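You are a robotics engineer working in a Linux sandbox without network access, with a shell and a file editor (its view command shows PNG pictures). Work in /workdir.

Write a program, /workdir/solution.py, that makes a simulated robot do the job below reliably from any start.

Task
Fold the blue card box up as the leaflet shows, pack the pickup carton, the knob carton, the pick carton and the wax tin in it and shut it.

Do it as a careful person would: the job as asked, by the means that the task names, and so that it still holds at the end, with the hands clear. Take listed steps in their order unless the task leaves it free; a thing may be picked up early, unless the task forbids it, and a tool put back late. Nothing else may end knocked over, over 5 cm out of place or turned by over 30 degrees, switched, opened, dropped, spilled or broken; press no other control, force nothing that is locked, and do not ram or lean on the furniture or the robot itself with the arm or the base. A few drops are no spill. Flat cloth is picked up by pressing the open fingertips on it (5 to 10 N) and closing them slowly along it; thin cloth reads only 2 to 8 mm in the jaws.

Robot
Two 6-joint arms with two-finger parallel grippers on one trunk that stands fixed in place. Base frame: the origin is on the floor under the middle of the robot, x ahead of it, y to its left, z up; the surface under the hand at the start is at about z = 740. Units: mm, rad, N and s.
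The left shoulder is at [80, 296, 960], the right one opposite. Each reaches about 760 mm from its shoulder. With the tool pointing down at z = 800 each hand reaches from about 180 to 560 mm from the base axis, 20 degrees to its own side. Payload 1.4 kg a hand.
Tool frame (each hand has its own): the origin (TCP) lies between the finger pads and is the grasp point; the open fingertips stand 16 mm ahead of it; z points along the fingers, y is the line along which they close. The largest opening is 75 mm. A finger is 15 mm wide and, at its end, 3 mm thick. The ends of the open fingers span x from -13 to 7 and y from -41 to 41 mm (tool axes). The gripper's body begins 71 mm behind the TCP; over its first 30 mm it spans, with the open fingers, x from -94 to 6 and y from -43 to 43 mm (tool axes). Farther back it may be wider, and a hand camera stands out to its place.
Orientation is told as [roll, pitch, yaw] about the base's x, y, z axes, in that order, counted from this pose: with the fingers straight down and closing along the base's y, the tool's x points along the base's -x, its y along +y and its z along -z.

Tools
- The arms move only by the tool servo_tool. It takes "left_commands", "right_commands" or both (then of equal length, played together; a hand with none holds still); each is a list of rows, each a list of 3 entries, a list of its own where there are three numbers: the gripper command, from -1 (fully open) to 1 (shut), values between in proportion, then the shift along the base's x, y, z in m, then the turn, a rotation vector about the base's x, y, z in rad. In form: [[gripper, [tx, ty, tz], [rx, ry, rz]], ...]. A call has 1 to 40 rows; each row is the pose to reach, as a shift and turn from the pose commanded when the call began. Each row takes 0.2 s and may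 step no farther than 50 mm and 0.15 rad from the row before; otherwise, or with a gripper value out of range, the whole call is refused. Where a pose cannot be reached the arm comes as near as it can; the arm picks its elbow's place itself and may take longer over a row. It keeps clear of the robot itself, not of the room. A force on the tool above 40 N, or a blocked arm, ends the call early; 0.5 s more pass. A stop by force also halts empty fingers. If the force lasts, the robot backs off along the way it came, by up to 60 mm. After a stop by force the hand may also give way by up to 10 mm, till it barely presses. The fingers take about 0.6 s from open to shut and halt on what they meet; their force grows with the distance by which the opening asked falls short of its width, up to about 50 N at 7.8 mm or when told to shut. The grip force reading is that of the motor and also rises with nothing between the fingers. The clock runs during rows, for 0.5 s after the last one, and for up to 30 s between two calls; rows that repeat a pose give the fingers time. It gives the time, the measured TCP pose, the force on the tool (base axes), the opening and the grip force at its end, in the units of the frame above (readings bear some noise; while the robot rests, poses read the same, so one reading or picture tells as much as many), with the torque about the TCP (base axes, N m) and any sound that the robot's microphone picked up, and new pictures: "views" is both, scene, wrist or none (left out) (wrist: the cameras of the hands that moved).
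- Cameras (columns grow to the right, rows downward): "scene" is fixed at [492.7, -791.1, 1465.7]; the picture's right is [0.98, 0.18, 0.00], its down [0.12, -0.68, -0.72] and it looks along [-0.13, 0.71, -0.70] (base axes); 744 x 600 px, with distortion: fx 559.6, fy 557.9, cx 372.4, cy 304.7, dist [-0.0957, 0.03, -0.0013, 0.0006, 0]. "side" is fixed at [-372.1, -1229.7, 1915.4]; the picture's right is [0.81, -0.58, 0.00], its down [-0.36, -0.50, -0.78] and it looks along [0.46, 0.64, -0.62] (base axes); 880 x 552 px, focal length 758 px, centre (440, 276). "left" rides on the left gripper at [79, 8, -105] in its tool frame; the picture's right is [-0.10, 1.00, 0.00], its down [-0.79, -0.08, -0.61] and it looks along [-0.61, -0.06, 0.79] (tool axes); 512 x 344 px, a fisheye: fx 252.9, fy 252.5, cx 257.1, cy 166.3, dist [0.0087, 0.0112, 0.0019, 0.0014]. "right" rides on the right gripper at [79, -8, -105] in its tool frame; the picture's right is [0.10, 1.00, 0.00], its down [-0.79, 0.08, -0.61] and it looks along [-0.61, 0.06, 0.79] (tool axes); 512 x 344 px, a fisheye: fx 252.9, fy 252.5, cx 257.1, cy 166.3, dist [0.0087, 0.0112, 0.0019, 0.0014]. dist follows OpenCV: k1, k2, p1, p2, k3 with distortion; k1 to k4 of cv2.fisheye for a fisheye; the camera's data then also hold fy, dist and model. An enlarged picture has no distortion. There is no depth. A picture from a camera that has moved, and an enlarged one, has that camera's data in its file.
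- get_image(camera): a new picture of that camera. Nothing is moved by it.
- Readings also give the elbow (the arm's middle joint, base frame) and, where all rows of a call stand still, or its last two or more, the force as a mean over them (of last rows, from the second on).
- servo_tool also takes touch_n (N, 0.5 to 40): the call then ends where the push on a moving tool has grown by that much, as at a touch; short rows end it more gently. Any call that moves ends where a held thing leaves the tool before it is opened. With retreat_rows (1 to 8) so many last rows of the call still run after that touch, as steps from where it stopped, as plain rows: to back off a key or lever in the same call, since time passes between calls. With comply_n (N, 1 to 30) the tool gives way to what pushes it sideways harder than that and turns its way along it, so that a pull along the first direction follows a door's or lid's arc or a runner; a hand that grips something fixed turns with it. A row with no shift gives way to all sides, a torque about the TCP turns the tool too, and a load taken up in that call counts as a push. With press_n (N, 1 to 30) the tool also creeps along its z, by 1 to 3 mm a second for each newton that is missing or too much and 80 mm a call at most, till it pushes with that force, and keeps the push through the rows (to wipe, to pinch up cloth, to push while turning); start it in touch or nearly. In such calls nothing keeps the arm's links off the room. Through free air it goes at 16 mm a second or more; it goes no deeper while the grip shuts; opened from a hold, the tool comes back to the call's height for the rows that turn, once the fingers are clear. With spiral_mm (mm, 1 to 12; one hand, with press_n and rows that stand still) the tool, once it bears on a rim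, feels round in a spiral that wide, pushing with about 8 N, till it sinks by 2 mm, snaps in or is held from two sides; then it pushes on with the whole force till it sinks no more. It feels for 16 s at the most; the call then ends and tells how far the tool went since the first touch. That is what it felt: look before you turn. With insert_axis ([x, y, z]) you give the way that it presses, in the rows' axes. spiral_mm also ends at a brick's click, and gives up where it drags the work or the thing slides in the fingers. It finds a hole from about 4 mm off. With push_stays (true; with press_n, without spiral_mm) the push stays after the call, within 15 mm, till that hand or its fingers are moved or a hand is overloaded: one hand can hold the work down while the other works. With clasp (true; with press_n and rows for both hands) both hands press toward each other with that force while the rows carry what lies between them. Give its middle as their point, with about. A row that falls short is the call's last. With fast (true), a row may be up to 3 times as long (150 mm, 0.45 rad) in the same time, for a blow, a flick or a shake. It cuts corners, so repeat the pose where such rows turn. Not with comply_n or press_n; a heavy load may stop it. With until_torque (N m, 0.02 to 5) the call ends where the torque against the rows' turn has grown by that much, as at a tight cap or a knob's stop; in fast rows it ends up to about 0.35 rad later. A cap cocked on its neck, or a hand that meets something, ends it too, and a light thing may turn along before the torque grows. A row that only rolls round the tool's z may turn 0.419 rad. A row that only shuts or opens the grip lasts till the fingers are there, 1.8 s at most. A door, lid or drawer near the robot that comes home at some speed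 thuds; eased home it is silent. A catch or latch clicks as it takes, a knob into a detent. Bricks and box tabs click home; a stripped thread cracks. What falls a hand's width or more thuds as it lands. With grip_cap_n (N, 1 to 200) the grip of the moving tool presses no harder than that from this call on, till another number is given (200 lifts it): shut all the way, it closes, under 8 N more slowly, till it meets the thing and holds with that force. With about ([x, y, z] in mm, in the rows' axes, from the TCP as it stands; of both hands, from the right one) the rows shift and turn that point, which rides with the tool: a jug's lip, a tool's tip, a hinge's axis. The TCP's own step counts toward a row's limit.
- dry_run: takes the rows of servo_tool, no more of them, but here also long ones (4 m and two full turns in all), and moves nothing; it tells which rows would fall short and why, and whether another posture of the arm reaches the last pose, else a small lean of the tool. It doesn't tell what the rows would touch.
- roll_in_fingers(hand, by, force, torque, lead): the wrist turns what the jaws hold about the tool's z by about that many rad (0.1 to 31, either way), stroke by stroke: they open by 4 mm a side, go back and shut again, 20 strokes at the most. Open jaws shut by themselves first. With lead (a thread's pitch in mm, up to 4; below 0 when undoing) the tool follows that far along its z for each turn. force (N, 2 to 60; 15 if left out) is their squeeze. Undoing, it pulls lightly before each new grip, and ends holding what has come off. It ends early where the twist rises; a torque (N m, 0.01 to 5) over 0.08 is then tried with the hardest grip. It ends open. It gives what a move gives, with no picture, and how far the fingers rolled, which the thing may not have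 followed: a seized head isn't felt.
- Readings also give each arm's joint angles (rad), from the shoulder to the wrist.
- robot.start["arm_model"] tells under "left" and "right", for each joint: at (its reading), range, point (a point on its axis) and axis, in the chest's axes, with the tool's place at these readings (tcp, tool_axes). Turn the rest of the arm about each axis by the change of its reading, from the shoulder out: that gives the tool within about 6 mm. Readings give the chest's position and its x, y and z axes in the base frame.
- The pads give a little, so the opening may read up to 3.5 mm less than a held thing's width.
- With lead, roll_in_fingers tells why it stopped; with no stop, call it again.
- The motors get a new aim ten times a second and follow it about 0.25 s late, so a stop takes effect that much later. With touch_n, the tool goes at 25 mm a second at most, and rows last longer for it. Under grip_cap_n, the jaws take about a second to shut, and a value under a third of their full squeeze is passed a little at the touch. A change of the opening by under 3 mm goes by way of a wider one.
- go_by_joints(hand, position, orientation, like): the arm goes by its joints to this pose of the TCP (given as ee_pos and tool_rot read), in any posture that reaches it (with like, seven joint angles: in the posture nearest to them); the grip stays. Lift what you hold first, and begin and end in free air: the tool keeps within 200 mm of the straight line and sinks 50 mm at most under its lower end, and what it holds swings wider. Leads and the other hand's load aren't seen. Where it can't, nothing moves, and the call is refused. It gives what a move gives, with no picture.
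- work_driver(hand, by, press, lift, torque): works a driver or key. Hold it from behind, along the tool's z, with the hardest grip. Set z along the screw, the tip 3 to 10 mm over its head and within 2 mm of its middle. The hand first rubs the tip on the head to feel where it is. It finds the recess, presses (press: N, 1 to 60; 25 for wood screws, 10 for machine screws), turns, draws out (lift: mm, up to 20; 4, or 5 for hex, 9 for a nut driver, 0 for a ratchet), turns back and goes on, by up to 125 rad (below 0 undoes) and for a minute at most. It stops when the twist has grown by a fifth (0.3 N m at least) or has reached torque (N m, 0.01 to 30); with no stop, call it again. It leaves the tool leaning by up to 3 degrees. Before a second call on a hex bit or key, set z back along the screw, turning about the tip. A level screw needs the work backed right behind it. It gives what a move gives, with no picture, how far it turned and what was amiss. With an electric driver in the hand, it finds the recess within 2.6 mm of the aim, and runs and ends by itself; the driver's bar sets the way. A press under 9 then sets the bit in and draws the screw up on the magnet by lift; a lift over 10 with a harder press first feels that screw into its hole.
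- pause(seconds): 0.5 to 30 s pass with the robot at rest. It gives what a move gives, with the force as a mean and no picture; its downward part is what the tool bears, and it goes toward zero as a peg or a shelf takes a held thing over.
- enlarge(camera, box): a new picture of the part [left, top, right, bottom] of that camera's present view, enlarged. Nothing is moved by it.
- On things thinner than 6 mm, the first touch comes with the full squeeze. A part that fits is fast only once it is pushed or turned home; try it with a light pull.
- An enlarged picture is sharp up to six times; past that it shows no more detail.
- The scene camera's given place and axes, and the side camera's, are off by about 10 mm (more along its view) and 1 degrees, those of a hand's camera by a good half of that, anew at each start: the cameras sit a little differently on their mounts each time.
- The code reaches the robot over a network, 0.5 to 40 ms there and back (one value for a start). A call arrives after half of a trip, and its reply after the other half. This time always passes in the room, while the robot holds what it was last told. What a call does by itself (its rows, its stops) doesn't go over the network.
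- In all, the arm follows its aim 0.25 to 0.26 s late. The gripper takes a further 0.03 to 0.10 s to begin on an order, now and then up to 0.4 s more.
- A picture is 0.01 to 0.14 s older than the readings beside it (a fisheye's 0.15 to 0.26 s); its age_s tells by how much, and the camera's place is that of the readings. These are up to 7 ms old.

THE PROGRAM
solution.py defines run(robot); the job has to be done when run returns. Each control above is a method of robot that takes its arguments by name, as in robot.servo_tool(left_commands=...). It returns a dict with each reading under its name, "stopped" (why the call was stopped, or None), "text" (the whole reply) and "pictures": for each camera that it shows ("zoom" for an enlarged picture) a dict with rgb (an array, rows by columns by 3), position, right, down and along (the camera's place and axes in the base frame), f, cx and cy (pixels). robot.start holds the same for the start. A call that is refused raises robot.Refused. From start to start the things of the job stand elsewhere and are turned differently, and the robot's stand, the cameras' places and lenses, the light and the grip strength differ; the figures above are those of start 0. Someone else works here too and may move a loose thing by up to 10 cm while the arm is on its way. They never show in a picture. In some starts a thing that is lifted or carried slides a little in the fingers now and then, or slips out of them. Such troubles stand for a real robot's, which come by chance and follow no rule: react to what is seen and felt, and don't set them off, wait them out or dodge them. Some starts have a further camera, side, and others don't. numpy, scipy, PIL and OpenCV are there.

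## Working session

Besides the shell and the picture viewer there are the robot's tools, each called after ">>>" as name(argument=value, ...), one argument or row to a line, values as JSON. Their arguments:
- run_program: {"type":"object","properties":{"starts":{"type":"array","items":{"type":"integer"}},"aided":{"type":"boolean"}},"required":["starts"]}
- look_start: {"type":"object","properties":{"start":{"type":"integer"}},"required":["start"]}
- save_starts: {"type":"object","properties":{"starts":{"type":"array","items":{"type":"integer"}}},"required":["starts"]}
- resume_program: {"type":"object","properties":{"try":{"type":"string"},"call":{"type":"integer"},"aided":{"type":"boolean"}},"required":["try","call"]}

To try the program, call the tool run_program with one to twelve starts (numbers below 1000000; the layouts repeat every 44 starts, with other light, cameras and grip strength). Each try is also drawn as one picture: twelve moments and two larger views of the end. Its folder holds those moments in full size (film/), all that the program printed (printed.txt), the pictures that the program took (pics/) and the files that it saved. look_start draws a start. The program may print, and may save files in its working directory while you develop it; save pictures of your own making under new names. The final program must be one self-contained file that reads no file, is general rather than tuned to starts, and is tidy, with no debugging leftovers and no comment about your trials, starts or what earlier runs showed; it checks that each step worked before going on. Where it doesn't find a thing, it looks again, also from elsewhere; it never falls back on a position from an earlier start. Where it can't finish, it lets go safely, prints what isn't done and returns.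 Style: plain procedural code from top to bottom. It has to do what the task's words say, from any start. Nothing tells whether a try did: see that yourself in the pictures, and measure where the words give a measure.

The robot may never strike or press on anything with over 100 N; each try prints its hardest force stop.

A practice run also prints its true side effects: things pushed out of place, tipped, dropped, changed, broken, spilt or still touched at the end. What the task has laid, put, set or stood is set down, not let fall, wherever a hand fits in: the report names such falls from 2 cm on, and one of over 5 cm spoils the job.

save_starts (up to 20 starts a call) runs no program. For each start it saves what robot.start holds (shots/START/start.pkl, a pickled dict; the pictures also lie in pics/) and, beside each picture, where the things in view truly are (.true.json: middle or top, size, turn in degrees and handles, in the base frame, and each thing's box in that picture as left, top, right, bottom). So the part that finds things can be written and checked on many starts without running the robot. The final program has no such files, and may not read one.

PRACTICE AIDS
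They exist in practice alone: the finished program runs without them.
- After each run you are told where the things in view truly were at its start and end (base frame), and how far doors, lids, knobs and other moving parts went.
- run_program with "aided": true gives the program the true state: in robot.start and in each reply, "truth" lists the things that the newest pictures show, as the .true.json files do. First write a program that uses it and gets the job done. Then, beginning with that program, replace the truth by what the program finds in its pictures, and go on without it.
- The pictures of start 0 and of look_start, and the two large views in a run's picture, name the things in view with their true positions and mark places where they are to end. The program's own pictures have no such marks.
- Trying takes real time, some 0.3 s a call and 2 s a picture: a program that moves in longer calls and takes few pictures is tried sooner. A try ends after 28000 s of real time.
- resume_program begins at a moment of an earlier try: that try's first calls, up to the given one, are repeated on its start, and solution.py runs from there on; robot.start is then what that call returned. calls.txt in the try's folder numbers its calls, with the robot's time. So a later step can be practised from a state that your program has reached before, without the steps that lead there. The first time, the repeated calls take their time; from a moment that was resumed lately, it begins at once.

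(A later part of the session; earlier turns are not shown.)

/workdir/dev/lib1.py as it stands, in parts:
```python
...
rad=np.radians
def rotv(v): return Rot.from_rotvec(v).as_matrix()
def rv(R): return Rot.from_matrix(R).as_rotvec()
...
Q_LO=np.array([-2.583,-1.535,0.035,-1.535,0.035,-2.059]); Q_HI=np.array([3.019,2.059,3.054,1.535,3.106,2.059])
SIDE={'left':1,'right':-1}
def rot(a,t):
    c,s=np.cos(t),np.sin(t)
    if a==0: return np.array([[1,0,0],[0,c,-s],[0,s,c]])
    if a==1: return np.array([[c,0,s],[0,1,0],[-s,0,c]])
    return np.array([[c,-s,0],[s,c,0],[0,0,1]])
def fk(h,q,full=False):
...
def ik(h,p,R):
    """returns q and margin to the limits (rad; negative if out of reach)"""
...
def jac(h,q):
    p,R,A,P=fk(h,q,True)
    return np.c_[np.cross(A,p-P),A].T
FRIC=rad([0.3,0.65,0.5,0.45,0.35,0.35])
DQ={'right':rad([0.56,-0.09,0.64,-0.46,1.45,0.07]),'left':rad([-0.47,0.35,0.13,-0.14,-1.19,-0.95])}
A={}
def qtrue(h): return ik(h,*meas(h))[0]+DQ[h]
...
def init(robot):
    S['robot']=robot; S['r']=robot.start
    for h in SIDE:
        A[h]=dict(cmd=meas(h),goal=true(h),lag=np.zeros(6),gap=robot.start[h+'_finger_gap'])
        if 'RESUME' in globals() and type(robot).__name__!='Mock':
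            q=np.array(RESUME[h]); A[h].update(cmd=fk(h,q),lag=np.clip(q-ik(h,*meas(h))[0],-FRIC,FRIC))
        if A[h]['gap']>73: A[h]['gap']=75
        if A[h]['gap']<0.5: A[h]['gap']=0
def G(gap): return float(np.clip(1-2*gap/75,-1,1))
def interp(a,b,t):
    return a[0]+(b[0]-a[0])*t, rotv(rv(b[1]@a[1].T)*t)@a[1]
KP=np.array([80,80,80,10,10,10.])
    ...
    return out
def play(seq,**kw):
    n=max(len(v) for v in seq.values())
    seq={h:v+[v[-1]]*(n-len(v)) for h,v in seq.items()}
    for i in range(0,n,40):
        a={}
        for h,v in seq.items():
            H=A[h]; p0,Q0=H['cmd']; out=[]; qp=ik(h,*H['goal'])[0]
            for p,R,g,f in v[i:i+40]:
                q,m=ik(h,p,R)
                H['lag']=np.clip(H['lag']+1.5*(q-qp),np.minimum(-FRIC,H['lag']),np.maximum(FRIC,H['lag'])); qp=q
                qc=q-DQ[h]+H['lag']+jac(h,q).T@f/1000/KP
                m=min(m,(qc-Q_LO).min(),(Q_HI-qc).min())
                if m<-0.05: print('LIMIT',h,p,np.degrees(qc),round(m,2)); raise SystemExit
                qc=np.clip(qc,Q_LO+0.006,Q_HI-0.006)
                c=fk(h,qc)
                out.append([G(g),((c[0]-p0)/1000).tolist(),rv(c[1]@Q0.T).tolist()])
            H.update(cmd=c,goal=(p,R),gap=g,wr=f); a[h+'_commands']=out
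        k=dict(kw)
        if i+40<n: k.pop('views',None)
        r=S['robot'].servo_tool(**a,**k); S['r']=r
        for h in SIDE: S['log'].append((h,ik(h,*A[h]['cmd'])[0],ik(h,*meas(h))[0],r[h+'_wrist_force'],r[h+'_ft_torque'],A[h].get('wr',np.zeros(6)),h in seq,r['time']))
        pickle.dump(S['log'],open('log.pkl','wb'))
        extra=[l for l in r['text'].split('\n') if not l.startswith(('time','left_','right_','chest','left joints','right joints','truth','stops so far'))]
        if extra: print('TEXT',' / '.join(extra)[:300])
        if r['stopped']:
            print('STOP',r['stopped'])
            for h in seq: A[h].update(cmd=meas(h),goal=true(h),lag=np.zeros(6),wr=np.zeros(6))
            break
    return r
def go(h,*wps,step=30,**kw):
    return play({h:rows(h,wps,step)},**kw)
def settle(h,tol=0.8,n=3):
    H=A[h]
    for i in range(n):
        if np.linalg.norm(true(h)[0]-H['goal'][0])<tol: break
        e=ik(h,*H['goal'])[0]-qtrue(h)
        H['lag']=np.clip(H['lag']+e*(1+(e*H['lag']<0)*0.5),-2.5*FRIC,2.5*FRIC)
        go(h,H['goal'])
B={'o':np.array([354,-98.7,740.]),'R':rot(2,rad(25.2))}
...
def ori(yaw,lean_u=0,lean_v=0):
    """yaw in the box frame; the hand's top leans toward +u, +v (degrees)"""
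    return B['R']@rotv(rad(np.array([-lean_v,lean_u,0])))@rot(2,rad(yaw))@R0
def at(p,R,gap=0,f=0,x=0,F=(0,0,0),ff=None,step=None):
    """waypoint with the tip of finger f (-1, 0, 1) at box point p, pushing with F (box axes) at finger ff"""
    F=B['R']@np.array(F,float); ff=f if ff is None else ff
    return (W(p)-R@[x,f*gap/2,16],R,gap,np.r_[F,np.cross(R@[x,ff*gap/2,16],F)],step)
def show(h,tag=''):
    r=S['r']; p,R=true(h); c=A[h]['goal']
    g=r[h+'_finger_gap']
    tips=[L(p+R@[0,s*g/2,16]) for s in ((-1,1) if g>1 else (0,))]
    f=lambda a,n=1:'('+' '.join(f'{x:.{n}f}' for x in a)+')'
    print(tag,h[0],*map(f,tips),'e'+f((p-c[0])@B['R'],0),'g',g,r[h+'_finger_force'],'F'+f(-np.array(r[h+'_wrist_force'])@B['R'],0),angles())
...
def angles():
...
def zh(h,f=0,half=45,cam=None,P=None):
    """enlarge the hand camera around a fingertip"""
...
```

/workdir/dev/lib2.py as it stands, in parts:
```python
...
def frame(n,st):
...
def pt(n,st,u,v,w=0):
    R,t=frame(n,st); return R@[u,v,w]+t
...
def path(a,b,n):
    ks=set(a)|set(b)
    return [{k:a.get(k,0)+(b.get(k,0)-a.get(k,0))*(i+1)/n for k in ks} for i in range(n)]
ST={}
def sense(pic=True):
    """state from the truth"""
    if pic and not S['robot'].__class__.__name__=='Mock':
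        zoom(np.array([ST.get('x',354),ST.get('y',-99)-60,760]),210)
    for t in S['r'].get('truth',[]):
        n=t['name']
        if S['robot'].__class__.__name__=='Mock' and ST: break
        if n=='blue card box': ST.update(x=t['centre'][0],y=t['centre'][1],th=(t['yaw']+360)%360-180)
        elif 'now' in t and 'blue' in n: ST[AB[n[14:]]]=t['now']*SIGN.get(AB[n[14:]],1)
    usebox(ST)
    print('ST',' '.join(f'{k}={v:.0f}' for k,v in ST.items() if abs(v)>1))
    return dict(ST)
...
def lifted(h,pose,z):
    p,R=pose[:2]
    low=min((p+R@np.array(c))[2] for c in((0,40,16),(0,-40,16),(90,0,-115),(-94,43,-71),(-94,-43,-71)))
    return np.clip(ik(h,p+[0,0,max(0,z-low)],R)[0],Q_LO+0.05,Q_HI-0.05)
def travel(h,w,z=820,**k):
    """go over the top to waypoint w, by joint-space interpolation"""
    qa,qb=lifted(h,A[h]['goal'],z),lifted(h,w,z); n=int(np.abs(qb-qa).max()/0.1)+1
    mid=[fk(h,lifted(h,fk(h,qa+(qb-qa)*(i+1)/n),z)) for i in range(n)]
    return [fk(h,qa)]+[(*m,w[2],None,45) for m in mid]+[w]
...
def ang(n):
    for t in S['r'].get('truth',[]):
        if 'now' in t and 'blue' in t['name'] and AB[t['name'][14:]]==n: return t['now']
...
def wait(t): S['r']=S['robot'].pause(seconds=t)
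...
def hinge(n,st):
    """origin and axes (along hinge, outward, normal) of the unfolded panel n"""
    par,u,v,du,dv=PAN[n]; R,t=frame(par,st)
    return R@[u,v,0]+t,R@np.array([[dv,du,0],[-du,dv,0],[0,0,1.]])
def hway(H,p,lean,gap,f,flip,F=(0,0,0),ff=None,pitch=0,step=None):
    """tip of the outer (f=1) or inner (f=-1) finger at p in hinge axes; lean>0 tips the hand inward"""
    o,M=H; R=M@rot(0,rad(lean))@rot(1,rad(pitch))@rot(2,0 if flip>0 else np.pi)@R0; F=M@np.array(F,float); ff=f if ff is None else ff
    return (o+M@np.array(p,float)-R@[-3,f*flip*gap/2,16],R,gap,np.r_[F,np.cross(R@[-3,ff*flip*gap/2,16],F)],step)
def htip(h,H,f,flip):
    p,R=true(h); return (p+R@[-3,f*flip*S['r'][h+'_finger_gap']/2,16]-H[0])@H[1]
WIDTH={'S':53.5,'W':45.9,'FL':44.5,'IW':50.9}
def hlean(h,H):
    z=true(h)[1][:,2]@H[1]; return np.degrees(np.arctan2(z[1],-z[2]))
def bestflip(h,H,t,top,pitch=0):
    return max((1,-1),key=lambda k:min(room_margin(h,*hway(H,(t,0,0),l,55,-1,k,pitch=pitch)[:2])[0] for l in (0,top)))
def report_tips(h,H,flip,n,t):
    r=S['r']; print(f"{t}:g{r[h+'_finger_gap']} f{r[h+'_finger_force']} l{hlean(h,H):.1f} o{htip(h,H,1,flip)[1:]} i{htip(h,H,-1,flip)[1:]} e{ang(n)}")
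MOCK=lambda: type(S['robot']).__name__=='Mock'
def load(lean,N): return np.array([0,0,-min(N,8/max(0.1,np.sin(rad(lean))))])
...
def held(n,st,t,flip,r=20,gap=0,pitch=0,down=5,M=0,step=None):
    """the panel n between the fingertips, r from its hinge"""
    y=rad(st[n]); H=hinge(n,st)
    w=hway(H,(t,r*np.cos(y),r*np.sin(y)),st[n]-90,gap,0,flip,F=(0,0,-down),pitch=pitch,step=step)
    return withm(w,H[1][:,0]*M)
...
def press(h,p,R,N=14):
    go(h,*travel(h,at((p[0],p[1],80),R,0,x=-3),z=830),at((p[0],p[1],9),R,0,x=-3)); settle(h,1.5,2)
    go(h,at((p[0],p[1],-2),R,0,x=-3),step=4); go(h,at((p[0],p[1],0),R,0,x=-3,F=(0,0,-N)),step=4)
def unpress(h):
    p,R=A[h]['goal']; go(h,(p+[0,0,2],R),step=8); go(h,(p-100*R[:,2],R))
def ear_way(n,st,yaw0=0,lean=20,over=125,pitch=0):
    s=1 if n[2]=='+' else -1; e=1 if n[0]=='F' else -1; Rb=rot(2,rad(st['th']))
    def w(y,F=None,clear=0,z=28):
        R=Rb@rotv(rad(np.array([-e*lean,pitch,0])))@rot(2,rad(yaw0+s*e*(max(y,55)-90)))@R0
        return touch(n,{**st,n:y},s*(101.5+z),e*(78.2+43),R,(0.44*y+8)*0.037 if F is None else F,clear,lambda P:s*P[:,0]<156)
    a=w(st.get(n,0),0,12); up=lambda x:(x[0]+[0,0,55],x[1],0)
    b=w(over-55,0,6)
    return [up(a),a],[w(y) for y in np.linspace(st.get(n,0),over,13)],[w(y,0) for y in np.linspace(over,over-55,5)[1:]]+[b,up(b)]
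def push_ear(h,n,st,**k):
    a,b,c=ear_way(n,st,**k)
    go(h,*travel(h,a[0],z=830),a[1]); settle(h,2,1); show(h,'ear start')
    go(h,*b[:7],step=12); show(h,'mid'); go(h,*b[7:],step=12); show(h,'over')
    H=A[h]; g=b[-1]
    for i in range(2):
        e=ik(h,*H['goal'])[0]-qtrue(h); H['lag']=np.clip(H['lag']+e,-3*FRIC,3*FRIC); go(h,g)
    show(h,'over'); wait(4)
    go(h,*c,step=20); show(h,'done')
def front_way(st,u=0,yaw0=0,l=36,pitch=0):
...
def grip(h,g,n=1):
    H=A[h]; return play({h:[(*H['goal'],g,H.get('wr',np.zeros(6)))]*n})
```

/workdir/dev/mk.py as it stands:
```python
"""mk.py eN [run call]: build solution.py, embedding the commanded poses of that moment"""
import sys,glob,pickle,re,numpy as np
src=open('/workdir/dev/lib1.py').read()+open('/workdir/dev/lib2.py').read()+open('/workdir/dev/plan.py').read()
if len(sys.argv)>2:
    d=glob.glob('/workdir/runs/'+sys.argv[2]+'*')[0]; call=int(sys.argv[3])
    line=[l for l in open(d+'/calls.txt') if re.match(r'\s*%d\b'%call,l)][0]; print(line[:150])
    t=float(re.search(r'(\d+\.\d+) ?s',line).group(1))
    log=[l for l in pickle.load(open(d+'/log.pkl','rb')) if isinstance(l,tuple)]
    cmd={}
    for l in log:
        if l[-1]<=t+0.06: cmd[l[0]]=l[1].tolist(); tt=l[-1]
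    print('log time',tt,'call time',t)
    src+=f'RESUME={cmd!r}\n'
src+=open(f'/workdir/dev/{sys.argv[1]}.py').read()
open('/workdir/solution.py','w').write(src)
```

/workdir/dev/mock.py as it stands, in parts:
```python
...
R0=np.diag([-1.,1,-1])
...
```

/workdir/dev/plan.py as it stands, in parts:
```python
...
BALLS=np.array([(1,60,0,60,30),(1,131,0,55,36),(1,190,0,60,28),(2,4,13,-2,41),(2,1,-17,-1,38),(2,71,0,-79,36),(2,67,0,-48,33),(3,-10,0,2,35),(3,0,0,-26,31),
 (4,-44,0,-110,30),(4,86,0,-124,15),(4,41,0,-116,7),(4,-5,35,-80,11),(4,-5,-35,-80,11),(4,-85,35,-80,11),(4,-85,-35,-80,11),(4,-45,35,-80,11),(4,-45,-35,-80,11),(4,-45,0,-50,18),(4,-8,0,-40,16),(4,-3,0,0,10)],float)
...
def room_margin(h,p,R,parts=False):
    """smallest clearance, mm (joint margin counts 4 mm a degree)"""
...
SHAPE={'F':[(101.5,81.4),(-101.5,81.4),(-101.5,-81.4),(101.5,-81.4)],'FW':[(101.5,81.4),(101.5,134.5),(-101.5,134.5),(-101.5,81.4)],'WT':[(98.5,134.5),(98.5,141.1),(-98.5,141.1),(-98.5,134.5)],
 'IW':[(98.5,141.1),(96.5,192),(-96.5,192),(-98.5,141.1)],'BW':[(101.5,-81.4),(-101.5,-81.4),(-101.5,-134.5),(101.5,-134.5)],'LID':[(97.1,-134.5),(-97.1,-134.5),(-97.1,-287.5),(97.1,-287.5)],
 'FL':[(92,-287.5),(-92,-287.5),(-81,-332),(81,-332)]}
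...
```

View /tmp/m.png

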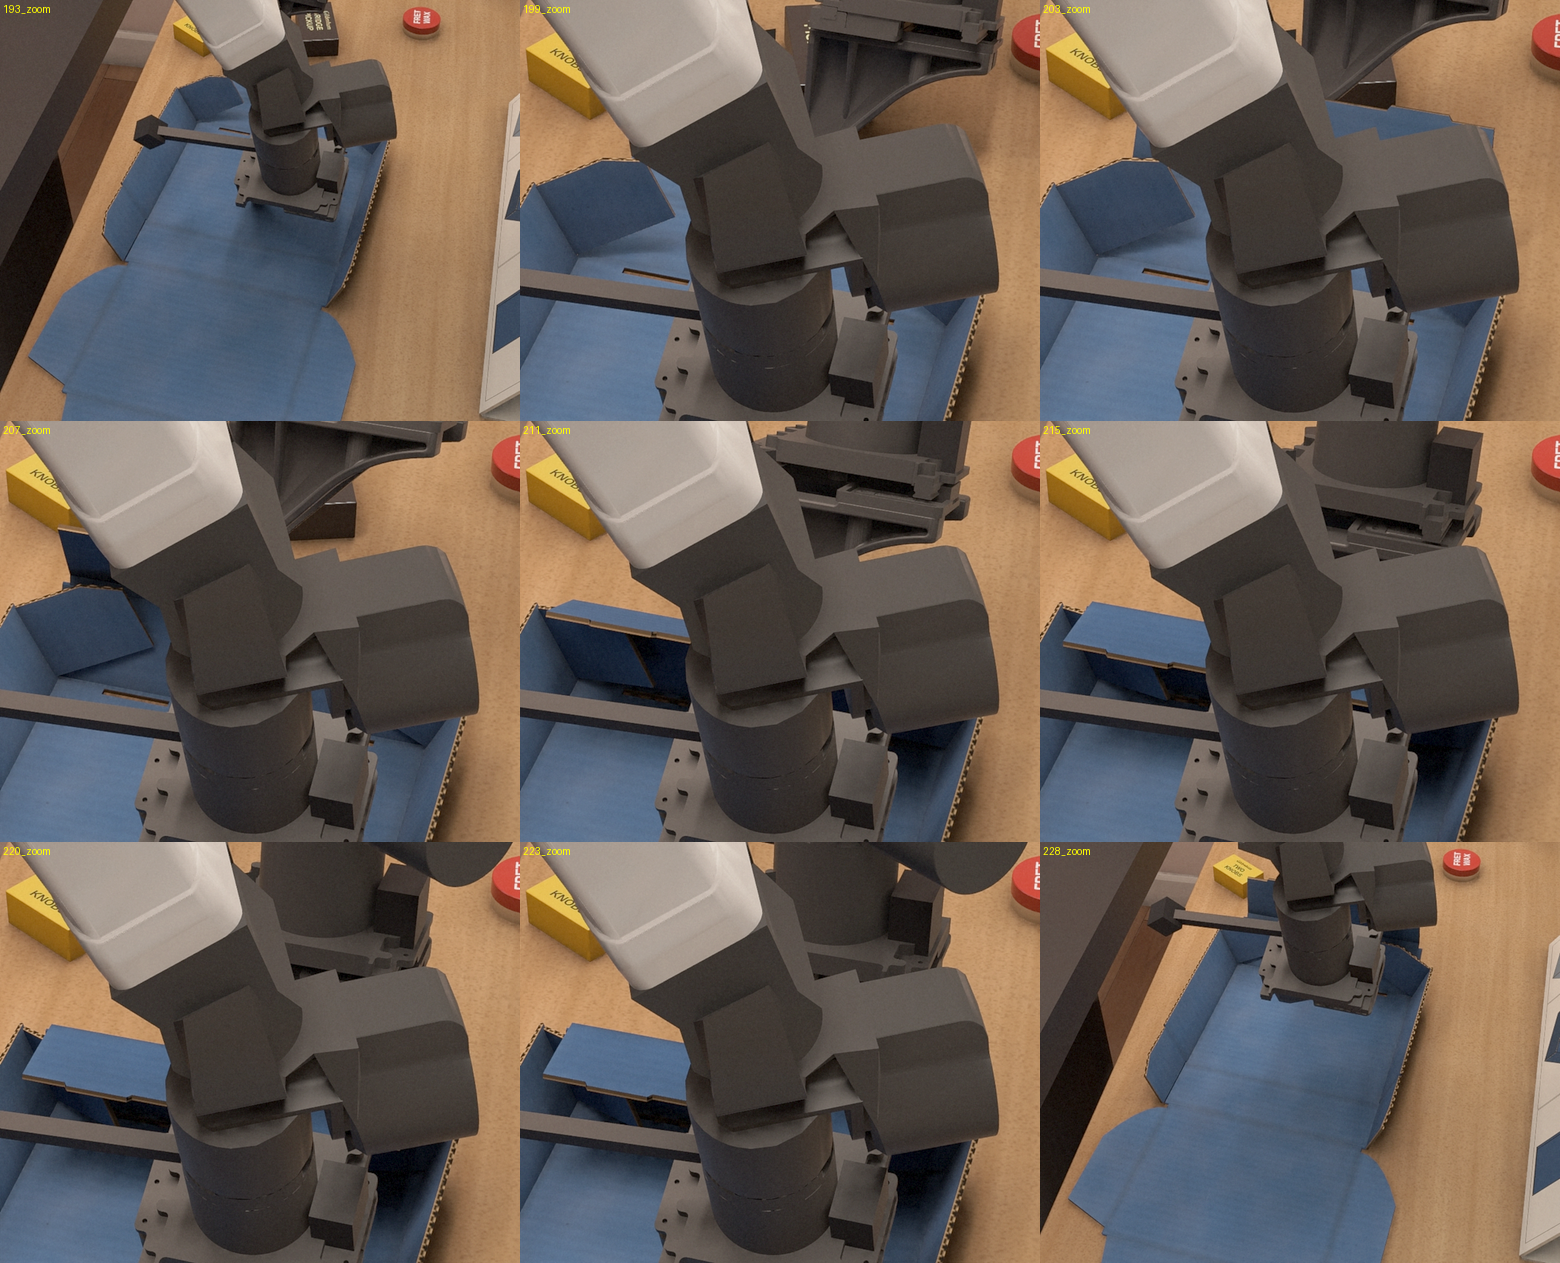

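```bash
cd /workdir && cat >> dev/lib2.py <<'EOF'
def lift(h,n,st,t,top=35,N=17,past=6,pitch=0,hold=3,verbose=False,flip=None):
    """pinch-roll: leaves the flat panel raised a little"""
    width=WIDTH[n.strip('+-')]; H=hinge(n,st); e=width+4; a=-2.6; F=(0,0,-N); flip=flip or bestflip(h,H,t,top,pitch)
    pr=lambda t:report_tips(h,H,flip,n,t)
    w=lambda p,a,g,f,**k:hway(H,p,a,g,f,flip,pitch=pitch,**k)
    g=min(75,width-past+3.4*8)
    go(h,*travel(h,w((t,e,40),a,g,1),z=830),w((t,e,5.5),a,g,1)); settle(h)
    if ang(n) is None: zh(h,flip,40)
    go(h,w((t,e,-6),a,g,1),step=4)
    go(h,w((t,e,-3),a,g,1,F=F,ff=0),step=3)
    if verbose: pr('down')
    for i,(rise,ff) in enumerate(((0,0),(0,0),(0,-.3),(.5,-.6),(1,-.8),(1.5,-1),(2,-1),(2.5,-1))):
        g=width-past+3.4*(7-i); e=max(e-1.5,width)
        if i==2: l0=hlean(h,H)+np.degrees(3/70)
        if i>2 and not MOCK(): a+=np.clip(l0-np.degrees(3/g)+rise-hlean(h,H),-0.5,1.2)
        go(h,w((t,e,-3),a,g,1,F=F,ff=ff))
        if verbose or i>6: pr(i)
    v=0 if MOCK() else htip(h,H,-1,flip)[1]-3
    wp=lambda a,g,z=-1.5,N=N,dv=0: w((t,v+dv,z),a,g,-1,F=load(a,N))
    go(h,*[wp(x,g,N=N,dv=3*np.cos(rad(x))) for x in np.linspace(a,top,12)[1:]],step=3); pr('top')
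    wait(hold)
    if not MOCK(): v=htip(h,H,-1,flip)[1]
    g0=min(75,width+14)
    go(h,wp(top,g0,N=6),wp(top,g0,3,0,-2),step=8); go(h,wp(top,g0,50,0,-5))
def moment(n,y): return 0.0045*(0.38*y+5.6)*1000*{'S':1,'W':0.9,'FL':1.2,'BW':1.3}[n.strip('+-')]
def push_way(n,st,t,flip,over=160,lean=0,pitch=0,g=30):
    H=hinge(n,st); w=WIDTH[n.strip('+-')]; y0=st.get(n,15)
    def wp(y,load=1,clear=0,up=0):
        c,s=np.cos(rad(y)),np.sin(rad(y)); M=moment(n,y)*load
        if y<90:
            p=np.array([t,w*c+1.5*s+clear,max(0,w*s-1.5*c-np.interp(y,(30,90),(10,15)))+up]); k=np.interp(y,(30,70),(1,0))
            F=k*np.array([0,-4.,0.3*M/w])*load+(1-k)*np.array([0,-M/w/max(s,.5),0])
        else:
            r=w-15; p=np.array([t,r*c+1.5*s+clear,r*s-1.5*c+up]); F=M/r*np.array([0,-s,c])
        return hway(H,p,lean,g,1,flip,F=F,pitch=pitch)
    back=0.62*(over-9)-12
    return [wp(y0,0,8,60),wp(y0,0,8)],[wp(y0,0),wp(y0)]+[wp(y) for y in np.linspace(y0,over,19)[1:]],[wp(y,0) for y in np.linspace(over,back,7)[1:]]+[wp(back,0,0,45)]
def push(h,n,st,t,flip=None,verbose=False,hold=4,**k):
    flip=flip or max((1,-1),key=lambda f:min(room_margin(h,*w[:2])[0] for w in push_way(n,st,t,f,**k)[1][::4]))
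    a,b,c=push_way(n,st,t,flip,**k); H=hinge(n,st); pr=lambda t:report_tips(h,H,flip,n,t)
    go(h,*travel(h,a[0],z=830),a[1]); settle(h,1.5,2); pr('start')
    if verbose:
        for i in range(0,len(b),4): go(h,*b[i:i+4],step=8); pr(i)
    else: go(h,*b,step=8)
    for i in range(3):
        e=ik(h,*A[h]['goal'])[0]-qtrue(h); A[h]['lag']=np.clip(A[h]['lag']+e,-3*FRIC,3*FRIC); go(h,b[-1])
        if verbose or i==2: pr('over')
    wait(hold); go(h,*c,step=15); show(h,'done')
def carry(h,n,st,nx,t=0):
    st={**st,n:90}; nx={**st,**nx}
    flip=max((1,-1),key=lambda f:min(room_margin(h,*held(n,s,t,f,r=25)[:2])[0] for s in (st,nx)))
    go(h,*travel(h,held(n,st,t,flip,r=80,gap=36,down=0),z=830),held(n,st,t,flip,r=25,gap=36,down=0)); settle(h,1.5,2); grip(h,0,6)
    go(h,*[held(n,s,t,flip,r=25,down=1) for s in path(st,nx,5)],step=20); settle(h,1.5,2)
    grip(h,36,3); go(h,held(n,nx,t,flip,r=80,gap=36,down=0))
    if MOCK(): ST.update(nx)
def park(h):
    s=SIDE[h]; go(h,*travel(h,(np.array([300,330.*s,930]),R0,None),z=850))
EOF
cat > dev/e15.py <<'EOF'
def run(robot):
    init(robot); h='right'; st=sense(False)
    press(h,(0,0),ori(0),10); show(h,'press')
    F=np.array([0,-3.5,-10]); R=ori(0)
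    go(h,at((0,0,0),R,0,x=-3,F=F),at((0,-40,0),R,0,x=-3,F=F),step=6); show(h,'drag'); unpress(h); st=sense()
    lift(h,'S+',st,-20,top=35); st=sense()
    press('left',(-30,40),ori(0,0,25),16); st=sense()
    push(h,'S+',st,-30,verbose=True); unpress('left'); park('left'); st=sense()
    carry(h,'S+',st,dict(x=370,y=-105,th=-5)); st=sense()
    lift(h,'S-',st,-20,top=35); st=sense()
    press('left',(30,40),ori(0,0,25),16); st=sense()
    push(h,'S-',st,-30,verbose=True); unpress('left'); park('left'); st=sense()
    lift(h,'IW',st,0,top=40); st=sense()
EOF
python3 dev/mk.py e15 && python3 dev/mock.py
```

```text
ST x=354 y=-99 th=25
ST x=354 y=-99 th=25
7:g47.5 f7 l-7.7 o[ 27.5 -64. ] i[-19.6 -57.7] eNone
top:g47.5 f7 l18.3 o[-36.6 -44.5] i[-81.7 -59.2] eNone
ST x=354 y=-99 th=25
ST x=354 y=-99 th=25
start:g30.0 f7 l-0.2 o[59.2  0.3] i[29.2  0.4] eNone
0:g30.0 f7 l-6.8 o[13.1 13.4] i[-16.7  17. ] eNone
4:g30.0 f7 l-4.7 o[ 1.2 31.9] i[-28.7  34.4] eNone
8:g30.0 f7 l-8.4 o[-44.   31.9] i[-73.7  36.3] eNone
12:g30.0 f7 l-10.5 o[-74.1  15.9] i[-103.6   21.4] eNone
16:g30.0 f7 l-8.2 o[-76.7  -7.7] i[-106.4   -3.5] eNone
over:g30.0 f7 l-3.6 o[-51.7   8.8] i[-81.7  10.7] eNone
over:g30.0 f7 l-3.6 o[-51.7   8.8] i[-81.6  10.7] eNone
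over:g30.0 f7 l-3.6 o[-51.7   8.8] i[-81.6  10.7] eNone
ST x=354 y=-99 th=25
ST x=370 y=-105 th=-5 S+=90
7:g47.5 f7 l2.8 o[ 77.2 -17.2] i[ 29.8 -19.5] e-0.0
top:g47.5 f7 l29.5 o[ 19.4 -13.3] i[-21.9 -36.5] e-0.0
ST x=370 y=-105 th=-5 S+=90Traceback (most recent call last):
  File "/workdir/dev/mock.py", line 32, in <module>
    try: g['run'](m); print('mock ok',m.n,'calls',round(m.r['time']),'s')
         ~~~~~~~~^^^
  File "<string>", line 512, in run
  File "<string>", line 344, in press
  File "<string>", line 110, in go
  File "<string>", line 99, in play
  File "/workdir/dev/mock.py", line 19, in servo_tool
    assert np.linalg.norm(p-s.P[h][0])<50 and Rot.from_matrix(R@s.P[h][1].T).magnitude()<0.15,'step'
           ^^^^^^^^^^^^^^^^^^^^^^^^^^^^^^^^^^^^^^^^^^^^^^^^^^^^^^^^^^^^^^^^^^^^^^^^^^^^^^^^^^
AssertionError: step
```

```bash
cd /workdir && python3 - <<'EOF'
s=open('dev/lib1.py').read()
a=s.index('def play(seq'); b=s.index("        k=dict(kw)")
new='''def play(seq,**kw):
    n=max(len(v) for v in seq.values())
    seq={h:v+[v[-1]]*(n-len(v)) for h,v in seq.items()}
    last={h:A[h]['cmd'] for h in seq}; table=[]
    for i in range(n):
        new={}
        for h,v in seq.items():
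            H=A[h]; p,R,g,f=v[i]; qp=ik(h,*H['goal'])[0]; q,m=ik(h,p,R)
            H['lag']=np.clip(H['lag']+1.5*(q-qp),np.minimum(-FRIC,H['lag']),np.maximum(FRIC,H['lag']))
            qc=q-DQ[h]+H['lag']+jac(h,q).T@f/1000/KP
            m=min(m,(qc-Q_LO).min(),(Q_HI-qc).min())
            if m<-0.05: print('LIMIT',h,p,np.degrees(qc),round(m,2)); raise SystemExit
            new[h]=fk(h,np.clip(qc,Q_LO+0.006,Q_HI-0.006)); H.update(goal=(p,R),gap=g,wr=f)
        k=1+int(max(max(np.linalg.norm(new[h][0]-last[h][0])/48,np.linalg.norm(rv(new[h][1]@last[h][1].T))/0.14) for h in seq))
        table+=[{h:(*interp(last[h],new[h],(j+1)/k),A[h]['gap']) for h in seq} for j in range(k)]; last=new
    n=len(table)
    for i in range(0,n,40):
        a={}
        for h in seq:
            p0,Q0=A[h]['cmd']; part=[t[h] for t in table[i:i+40]]
            a[h+'_commands']=[[G(g),((p-p0)/1000).tolist(),rv(R@Q0.T).tolist()] for p,R,g in part]; A[h]['cmd']=part[-1][:2]
'''
open('dev/lib1.py','w').write(s[:a]+new+s[b:])
EOF
python3 dev/mk.py e15 && python3 dev/mock.py | tail -4
```

```text
top:g44.9 f7 l29.4 o[ -2.6 -26.3] i[-41.7 -48.2] e0.0
ST x=370 y=-105 th=-5 S+=90
mock ok 108 calls 155 s
tight (call: arms, body) {26: (-13, 29), 27: (-6, 35), 28: (-7, 32), 29: (-9, 31), 30: (-6, 18), 31: (-2, 20), 35: (-10, 20), 36: (-24, 20), 37: (-32, 20), 38: (-38, 20), 39: (-32, 20), 40: (-32, 20), 41: (-32, 20), 42: (-25, 20), 43: (-16, 17), 44: (-18, 25), 45: (-23, 86), 72: (-33, 56), 73: (-16, 56), 74: (-20, 56), 75: (-26, 56), 76: (-27, 56), 77: (-9, -11), 83: (-3, 92), 84: (-14, 99), 85: (-11, 97), 86: (-11, 97), 87: (-11, 97), 88: (-7, 71)}
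```

```bash
cd /workdir && cat >> dev/plan.py <<'EOF'
def surface(st,names=None):
    out=[]
    for n,P in SHAPE.items():
        if names and n not in names: continue
        P=np.array(P); Q=np.vstack([np.linspace(a,b,int(np.linalg.norm(b-a)/22)+2)[:-1] for a,b in zip(P,np.roll(P,-1,0))]); Q=np.vstack([Q,(Q+P.mean(0))/2])
        R,t=frame(n,st); out.append(np.c_[Q,0*Q[:,0]]@R.T+t)
    out=np.vstack(out); return out[out[:,2]>752]
def off_points(b,P):
    if not len(P): return np.full(b.shape[:-2],99.)
    return (np.sqrt(np.maximum(0,(b*b).sum(-1)[...,None]+(P*P).sum(-1)-2*b@P.T)).min(-1)-BALLS[:,4]).min(-1)
def commanded(h,w):
    q=ik(h,*w[:2])[0]
    return fk(h,q+jac(h,q).T@w[3]/1000/KP) if len(w)>3 and w[3] is not None else w[:2]
def way_margin(h,way):
    P=[w[:2] for w in way]+[commanded(h,w) for w in way]
    m,b=room_margin(h,np.array([p[0] for p in P]),np.array([p[1] for p in P]),True)
    return min(m[:len(way)].min(),m[:,0].min()+8),b
def off_arm(b,other):
    o=other.reshape(-1,3); r=np.tile(BALLS[:,4],len(other))
    return ((np.sqrt(np.maximum(0,(b*b).sum(-1)[...,None]+(o*o).sum(-1)-2*b@o.T))-r).min(-1)-BALLS[:,4]).min(-1)
LEANS=[(0,0)]+[(l*np.cos(a),l*np.sin(a)) for l in (15,28,40) for a in rad(np.arange(0,360,30))]
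HOLD=[(np.hypot(*l),rotv(rad(np.array([-l[1],l[0],0])))@rot(2,rad(y))@R0) for l in LEANS for y in range(-180,180,30)]
HOLD_LEAN,HOLD_R=np.array([x[0] for x in HOLD]),np.array([x[1] for x in HOLD])
def holder(h,st,spots,other,P):
    tips=np.array([pt('F',st,u,v,1.5) for u,v in spots]); i,j=np.divmod(np.arange(len(tips)*len(HOLD)),len(HOLD))
    R=HOLD_R[j]; p=tips[i]-R@[-3,0,16]; m,b=room_margin(h,p,R); cost=(HOLD_LEAN[j]/12)**2; k=np.where(m>0)[0]
    if not len(k): return -99,None,None
    m=np.minimum(m[k],off_points(b[k],P)+8); k,m=k[m>0],m[m>0]
    if not len(k): return -99,None,None
    m=np.minimum(m,off_arm(b[k],other)-8); s=np.minimum(m,25)-cost[k]+0.02*m; n=s.argmax()
    return s[n],spots[i[k[n]]],R[k[n]]
FLOOR=[(u,v) for u in (-65,-30,0,30,65) for v in (-50,0,50)]
def plan_push(n,st,spots=FLOOR,hands=('right','left'),ts=(-45,0,45),**k):
    P=np.vstack([surface({**st,n:y}) for y in (st.get(n,15),90,125,160)]); best=(-999,)
    for h in hands:
        for t in ts:
            for flip in (1,-1):
                for pitch in (0,-15,15):
                    m,b=way_margin(h,push_way(n,st,t,flip,pitch=pitch,**k)[1][1::6]); m=min(m,25)-abs(pitch)/3-abs(t)/20
                    if m<=max(0,best[0]): continue
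                    s,p,R=holder(OTHER[h],st,spots,b,P)
                    s=min(s,25)+m-25 if min(s,m)>0 else min(s,m)
                    if s>best[0]: best=(s,h,t,flip,pitch,p,R)
    return best
OTHER={'left':'right','right':'left'}
def two_push(n,st,verbose=False,**k):
    s,h,t,flip,pitch,p,R=plan_push(n,st,**k); print('plan',n,round(s),h,t,flip,pitch,p,R[:,2]@B['R']*100)
    o=OTHER[h]; lean=np.degrees(np.arccos(-R[2,2]))
    park(h); press(o,p,R,-load(lean,16)[2]); st=sense()
    push(h,n,st,t,flip,verbose,pitch=pitch,over=k.get('over',160)); park(h); unpress(o); park(o)
EOF
cat > dev/e15.py <<'EOF'
def run(robot):
    init(robot); h='right'; st=sense(False)
    press(h,(0,0),ori(0),10); show(h,'press')
    F=np.array([0,-3.5,-10]); R=ori(0)
    go(h,at((0,0,0),R,0,x=-3,F=F),at((0,-30,0),R,0,x=-3,F=F),step=6); show(h,'drag'); unpress(h); st=sense()
    lift(h,'S+',st,-20,top=35); st=sense()
    two_push('S+',st,True); st=sense()
    carry(h,'S+',st,dict(x=370,y=-105,th=-5)); st=sense()
    lift(h,'S-',st,-20,top=35); st=sense()
    two_push('S-',st,True); st=sense()
    lift(h,'IW',st,0,top=40); st=sense()
EOF
python3 dev/mk.py e15 && time python3 dev/mock.py | grep -E 'plan|mock|tight|LIMIT|Error'
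```

```text
plan S+ 24 right 0 1 0 (-65, 0) [ 25.8   2.3 -96.6]
LIMIT left [ 270.5 -138.9  852.7] [ 73.8  77.2  13.1  93.4 105.7 -45.3] -0.09
mock FAILED at call 46
tight (call: arms, body) {27: (-2, 42)}
real	0m1.935s
user	0m1.731s
sys	0m0.374s
```

```bash
cd /workdir && python3 - <<'EOF'
s=open('dev/lib2.py').read()
s=s.replace("go(h,(p+[0,0,2],R),step=8); go(h,(p-100*R[:,2],R))","go(h,(p+[0,0,2],R),step=8); go(h,fk(h,lifted(h,(p,R),830)))")
s=s.replace("go(h,*travel(h,at((p[0],p[1],80),R,0,x=-3),z=830),at((p[0],p[1],9),R,0,x=-3))","go(h,*travel(h,at((p[0],p[1],9),R,0,x=-3),z=830))")
open('dev/lib2.py','w').write(s)
EOF
python3 dev/mk.py e15 && time python3 dev/mock.py | grep -E 'plan|mock|tight|LIMIT|Error'
```

```text
plan S+ 24 right 0 1 0 (-65, 0) [ 25.8   2.3 -96.6]
plan S- 10 left 45 -1 15 (65, -50) [   0.    0. -100.]
mock ok 113 calls 189 s
tight (call: arms, body) {27: (-2, 42), 46: (4, 24), 81: (94, -5), 82: (96, 2), 83: (96, 2), 88: (0, 99)}
real	0m7.097s
user	0m5.647s
sys	0m1.615s
```

>>> run_program(
  starts=[0],
  aided=true,
)

```text
start 0: the program ran to its end; ended at 220 s after 121 calls; force stops 0; side effects: none; picture: runs/045_start0/film.png
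truly, at the start (base frame, mm): blue card box middle [354.0, -99.0, 741.0], turned -155.0 degrees; pickup carton middle [388.0, 181.0, 753.0], turned -76.0 degrees; blue card box inside top [355.0, -100.0, 743.0], turned -155.0 degrees; knob carton middle [244.0, 146.0, 752.0], turned -35.0 degrees; pick carton middle [293.0, 256.0, 749.0], turned 123.0 degrees; wax tin middle [518.0, 220.0, 749.0], turned 92.0 degrees; blue card box right front ear middle [192.0, -56.0, 741.0], turned to -0.0 degrees (shut 90.0, open 0.0); blue card box right side middle [238.0, -153.0, 741.0], turned to -0.0 degrees (shut 90.0, open 0.0); blue card box front wall middle [308.0, -1.0, 741.0], turned to -0.0 degrees (shut 90.0, open 0.0); blue card box wall top middle [295.0, 26.0, 741.0], turned to 0.0 degrees (shut 90.0, open 0.0); new roller middle [338.0, 360.0, 758.0], turned -70.0 degrees; blue card box inner wall middle [283.0, 53.0, 741.0], turned to 0.0 degrees (shut 90.0, open 0.0); blue card box right back ear middle [284.0, -250.0, 741.0], turned to 0.0 degrees (shut 90.0, open 0.0); blue card box back wall middle [400.0, -196.0, 741.0], turned to -0.0 degrees (shut 90.0, open 0.0); crank middle [353.0, 485.0, 805.0], turned -90.0 degrees; blue card box left front ear middle [424.0, 53.0, 741.0], turned to -0.0 degrees (shut 90.0, open 0.0)
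truly, at the end (base frame, mm): blue card box middle [377.0, -104.0, 742.0], turned 174.0 degrees; pickup carton middle [388.0, 181.0, 753.0], turned -76.0 degrees; blue card box inside top [377.0, -106.0, 743.0], turned 174.0 degrees; knob carton middle [244.0, 146.0, 752.0], turned -35.0 degrees; pick carton middle [293.0, 256.0, 749.0], turned 123.0 degrees; wax tin middle [518.0, 220.0, 749.0], turned 92.0 degrees; blue card box inner wall middle [394.0, 61.0, 748.0], turned to 15.9 degrees (shut 90.0, open 0.0); blue card box wall top middle [391.0, 33.0, 742.0], turned to -1.0 degrees (shut 90.0, open 0.0); blue card box front wall middle [388.0, 3.0, 742.0], turned to -0.3 degrees (shut 90.0, open 0.0); blue card box left front ear middle [495.0, -9.0, 768.0], turned to -6.9 degrees (shut 90.0, open 0.0); blue card box right front ear middle [262.0, 16.0, 749.0], turned to 0.4 degrees (shut 90.0, open 0.0); new roller middle [338.0, 360.0, 758.0], turned -70.0 degrees; blue card box left side middle [481.0, -115.0, 768.0], turned to 83.8 degrees (shut 90.0, open 0.0); crank middle [353.0, 485.0, 805.0], turned -90.0 degrees; blue card box right side middle [250.0, -91.0, 749.0], turned to 15.2 degrees (shut 90.0, open 0.0); red thumb nut middle [353.0, 520.0, 813.0], turned -90.0 degrees
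truly, parts that move: blue card box right front ear turns from 90 (shut) to 0 (open) degrees: -0 at the start, -0 to 0.5 on the way, 0.4 at the end; blue card box right side turns from 90 (shut) to 0 (open) degrees: -0 at the start, -0 to 38.6 on the way, 15.2 at the end; blue card box front wall turns from 90 (shut) to 0 (open) degrees: -0 at the start, -0.3 to 0.7 on the way, -0.3 at the end; blue card box wall top turns from 90 (shut) to 0 (open) degrees: 0 at the start, -1 to 5.7 on the way, -1 at the end; blue card box inner wall turns from 90 (shut) to 0 (open) degrees: 0 at the start, -0.3 to 37.4 on the way, 15.9 at the end; blue card box right back ear turns from 90 (shut) to 0 (open) degrees: 0 at the start, 0 to 0.7 on the way, 0.6 at the end; blue card box back wall turns from 90 (shut) to 0 (open) degrees: -0 at the start, -0.2 to 0.7 on the way, 0.1 at the end; blue card box left front ear turns from 90 (shut) to 0 (open) degrees: -0 at the start, -20.1 to -0 on the way, -6.9 at the end
ST x=354 y=-99 th=25
press r (-3.9 0.2 1.0) e(-1 0 1) g 0.0 35.0 F(-3 1 -12) | 
drag r (-2.1 -23.0 0.8) e(1 7 1) g 0.0 35.0 F(-3 -5 -10) | box[  1. -15.   1.] 0 t0
ST x=361 y=-112 th=25
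7:g49.2 f10.2 l-1.1 o[52.4 -3.7] i[ 3.2 -2.7] e2.0
top:g49.0 f8.9 l34.2 o[38.1 27.7] i[-2.5  0.2] e37.5
ST x=362 y=-112 th=25 S+=15
plan S+ 24 right 0 1 0 (-65, 50) [ 14.8 -21.2 -96.6]
ST x=362 y=-112 th=25 S+=15
start:g30.3 f0.0 l0.7 o[62.7  3.1] i[32.4  2.8] e4.9
0:g30.9 f2.1 l0.2 o[45.4 16.7] i[14.5 16.6] e23.2
4:g30.9 f2.0 l2.0 o[35.9 31.8] i[ 5.  30.7] e42.2
8:g30.8 f1.3 l0.9 o[ 0.9 44.1] i[-29.9  43.6] e85.5
12:g30.8 f2.4 l-2.1 o[-33.7  27.1] i[-64.5  28.2] e135.7
16:g30.6 f1.0 l0.9 o[-32.8  21. ] i[-63.4  20.5] e139.7
over:g30.6 f0.9 l1.0 o[-33.1  20. ] i[-63.7  19.4] e140.7
over:g30.6 f1.3 l0.7 o[-31.7  17.9] i[-62.3  17.5] e142.0
over:g30.8 f1.9 l0.8 o[-31.7  17.2] i[-62.5  16.7] e142.3
done r (79.1 -0.5 82.8) (109.5 -0.7 82.6) e(-1 -3 -2) g 30.4 0.1 F(3 -1 3) | box[-1. -0.  1.] -1 t0 S+84.2 FE+-6.9 BE+-6.9
ST x=361 y=-113 th=24 S+=15
ST x=372 y=-101 th=-5 FE+=-7 S+=84 BE+=-7
7:g49.8 f10.8 l-1.1 o[54.7 -1.1] i[ 4.9 -0.2] e2.9
top:g49.5 f13.6 l34.3 o[41.7 28. ] i[0.8 0.1] e38.5
ST x=376 y=-101 th=-5 S-=16 FE+=-7 S+=84 BE+=-7
plan S- 16 left 45 -1 15 (65, -50) [   0.    0. -100.]
ST x=376 y=-101 th=-5 S-=16 FE+=-7 S+=84 BE+=-7
start:g30.3 f0.0 l0.1 o[61.1  3.9] i[30.8  3.9] e3.2
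0:g30.8 f1.6 l0.2 o[48.5 14.3] i[17.7 14.1] e14.9
4:g30.4 f0.1 l-3.4 o[ 8.1 36.8] i[-22.2  38.5] e15.3
8:g30.4 f0.1 l-6.2 o[-33.  45.] i[-63.2  48.1] e15.3
12:g30.4 f0.0 l-6.3 o[-51.5  28.3] i[-81.7  31.4] e15.3
16:g30.4 f0.2 l-3.0 o[-49.2   2.3] i[-79.6   3.9] e15.3
over:g30.4 f0.0 l-1.7 o[-43.   4.] i[-73.4   4.8] e15.3
over:g30.4 f0.0 l-1.7 o[-41.2   6.9] i[-71.6   7.7] e15.3
over:g30.4 f0.0 l-1.8 o[-41.3   7. ] i[-71.7   8. ] e15.3
done l (-113.9 44.7 89.9) (-83.5 45.0 90.1) e(-3 -3 6) g 30.4 0.0 F(2 -2 4) | box[1. 1. 1.] -1 t0 S+83.9 BE+-6.9 S-15.3 FE+-6.9
ST x=377 y=-100 th=-6 S-=16 FE+=-7 S+=84 BE+=-7
7:g46.8 f11.5 l-1.6 o[51.3 -3.5] i[ 4.5 -2.2] e2.6
top:g46.6 f10.3 l39.4 o[34.4 31. ] i[-1.7  1.4] e37.4
ST x=377 y=-104 th=-6 S-=15 IW=16 FE+=-7 S+=84 BE+=-7
```

```bash
cd /workdir && python3 - <<'EOF'
s=open('dev/lib2.py').read()
s=s.replace("r=w-15; p=np.array([t,r*c+1.5*s+clear,r*s-1.5*c+up]); F=M/r*np.array([0,-s,c])\n        return hway(H,p,lean,g,1,flip,F=F,pitch=pitch)",
"r=w-15; p=np.array([t,r*c+1.5*s+clear,r*s-1.5*c+up]); F=M/r*np.array([0,-s,c])+[0,0,-load*np.interp(y,(135,160),(0,extra))]\n        return hway(H,p,lean,np.interp(y,(25,80),(w+14,g)),1,flip,F=F,pitch=pitch)")
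s=s.replace("pitch=0,g=30):","pitch=0,g=30,extra=7):")
s=s.replace("""return [up(a),a],[w(y) for y in np.linspace(st.get(n,0),over,13)],[w(y,0) for y""","""return [up(a),a],[w(y,z=np.interp(y,(80,over),(32,20))) for y in np.linspace(st.get(n,0),over,13)],[w(y,0,z=20) for y""")
s=s.replace("""settle(h,2,1); show(h,'ear start')
    go(h,*b[:7],step=12); show(h,'mid'); go(h,*b[7:],step=12); show(h,'over')""","""settle(h,2,1)
    go(h,*b,step=12)""")
s=s.replace("show(h,'over'); wait(4)\n    go(h,*c,step=20); show(h,'done')","print('over',angles()); wait(4)\n    go(h,*c,step=20); print('done',angles())")
s=s.replace("if verbose or i>6: pr(i)\n    v=0 if MOCK() else htip(h,H,-1,flip)[1]-3\n    wp=","if verbose: pr(i)\n    v=0 if MOCK() else htip(h,H,-1,flip)[1]-3\n    wp=")
s=s.replace("go(h,*c,step=15); show(h,'done')","go(h,*c,step=15); print('done',angles())")
s=s.replace("def sense(pic=True):","def sense(pic=True,say=False):").replace("    print('ST',","    if say: print('ST',")
open('dev/lib2.py','w').write(s)
EOF
cat > dev/e15.py <<'EOF'
def run(robot):
    init(robot); h='right'; st=sense(False)
    lift(h,'S+',st,-20,top=35); st=sense()
    two_push('S+',st); st=sense()
    carry(h,'S+',st,dict(x=370,y=-105,th=-5)); st=sense()
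    lift(h,'S-',st,-20,top=35); st=sense()
    two_push('S-',st,True); st=sense()
    lift(h,'IW',st,0,top=40); st=sense(say=True)
    press(h,(0,-25),ori(0,0,-20)); st=sense()
    for n in ('FE+','FE-'): push_ear('left',n,st,pitch=-20 if n=='FE+' else 10)
    st=sense(say=True)
EOF
python3 dev/mk.py e15 && time python3 dev/mock.py | grep -E 'plan|mock|tight|LIMIT|Error'
```

```text
plan S+ 24 right 0 1 0 (-65, 50) [ 14.8 -21.2 -96.6]
plan S- 16 right -45 1 -15 (30, 50) [  2.3 -25.8 -96.6]
mock ok 117 calls 208 s
tight (call: arms, body) {68: (62, 4)}
real	0m8.086s
user	0m5.970s
sys	0m2.067s
```

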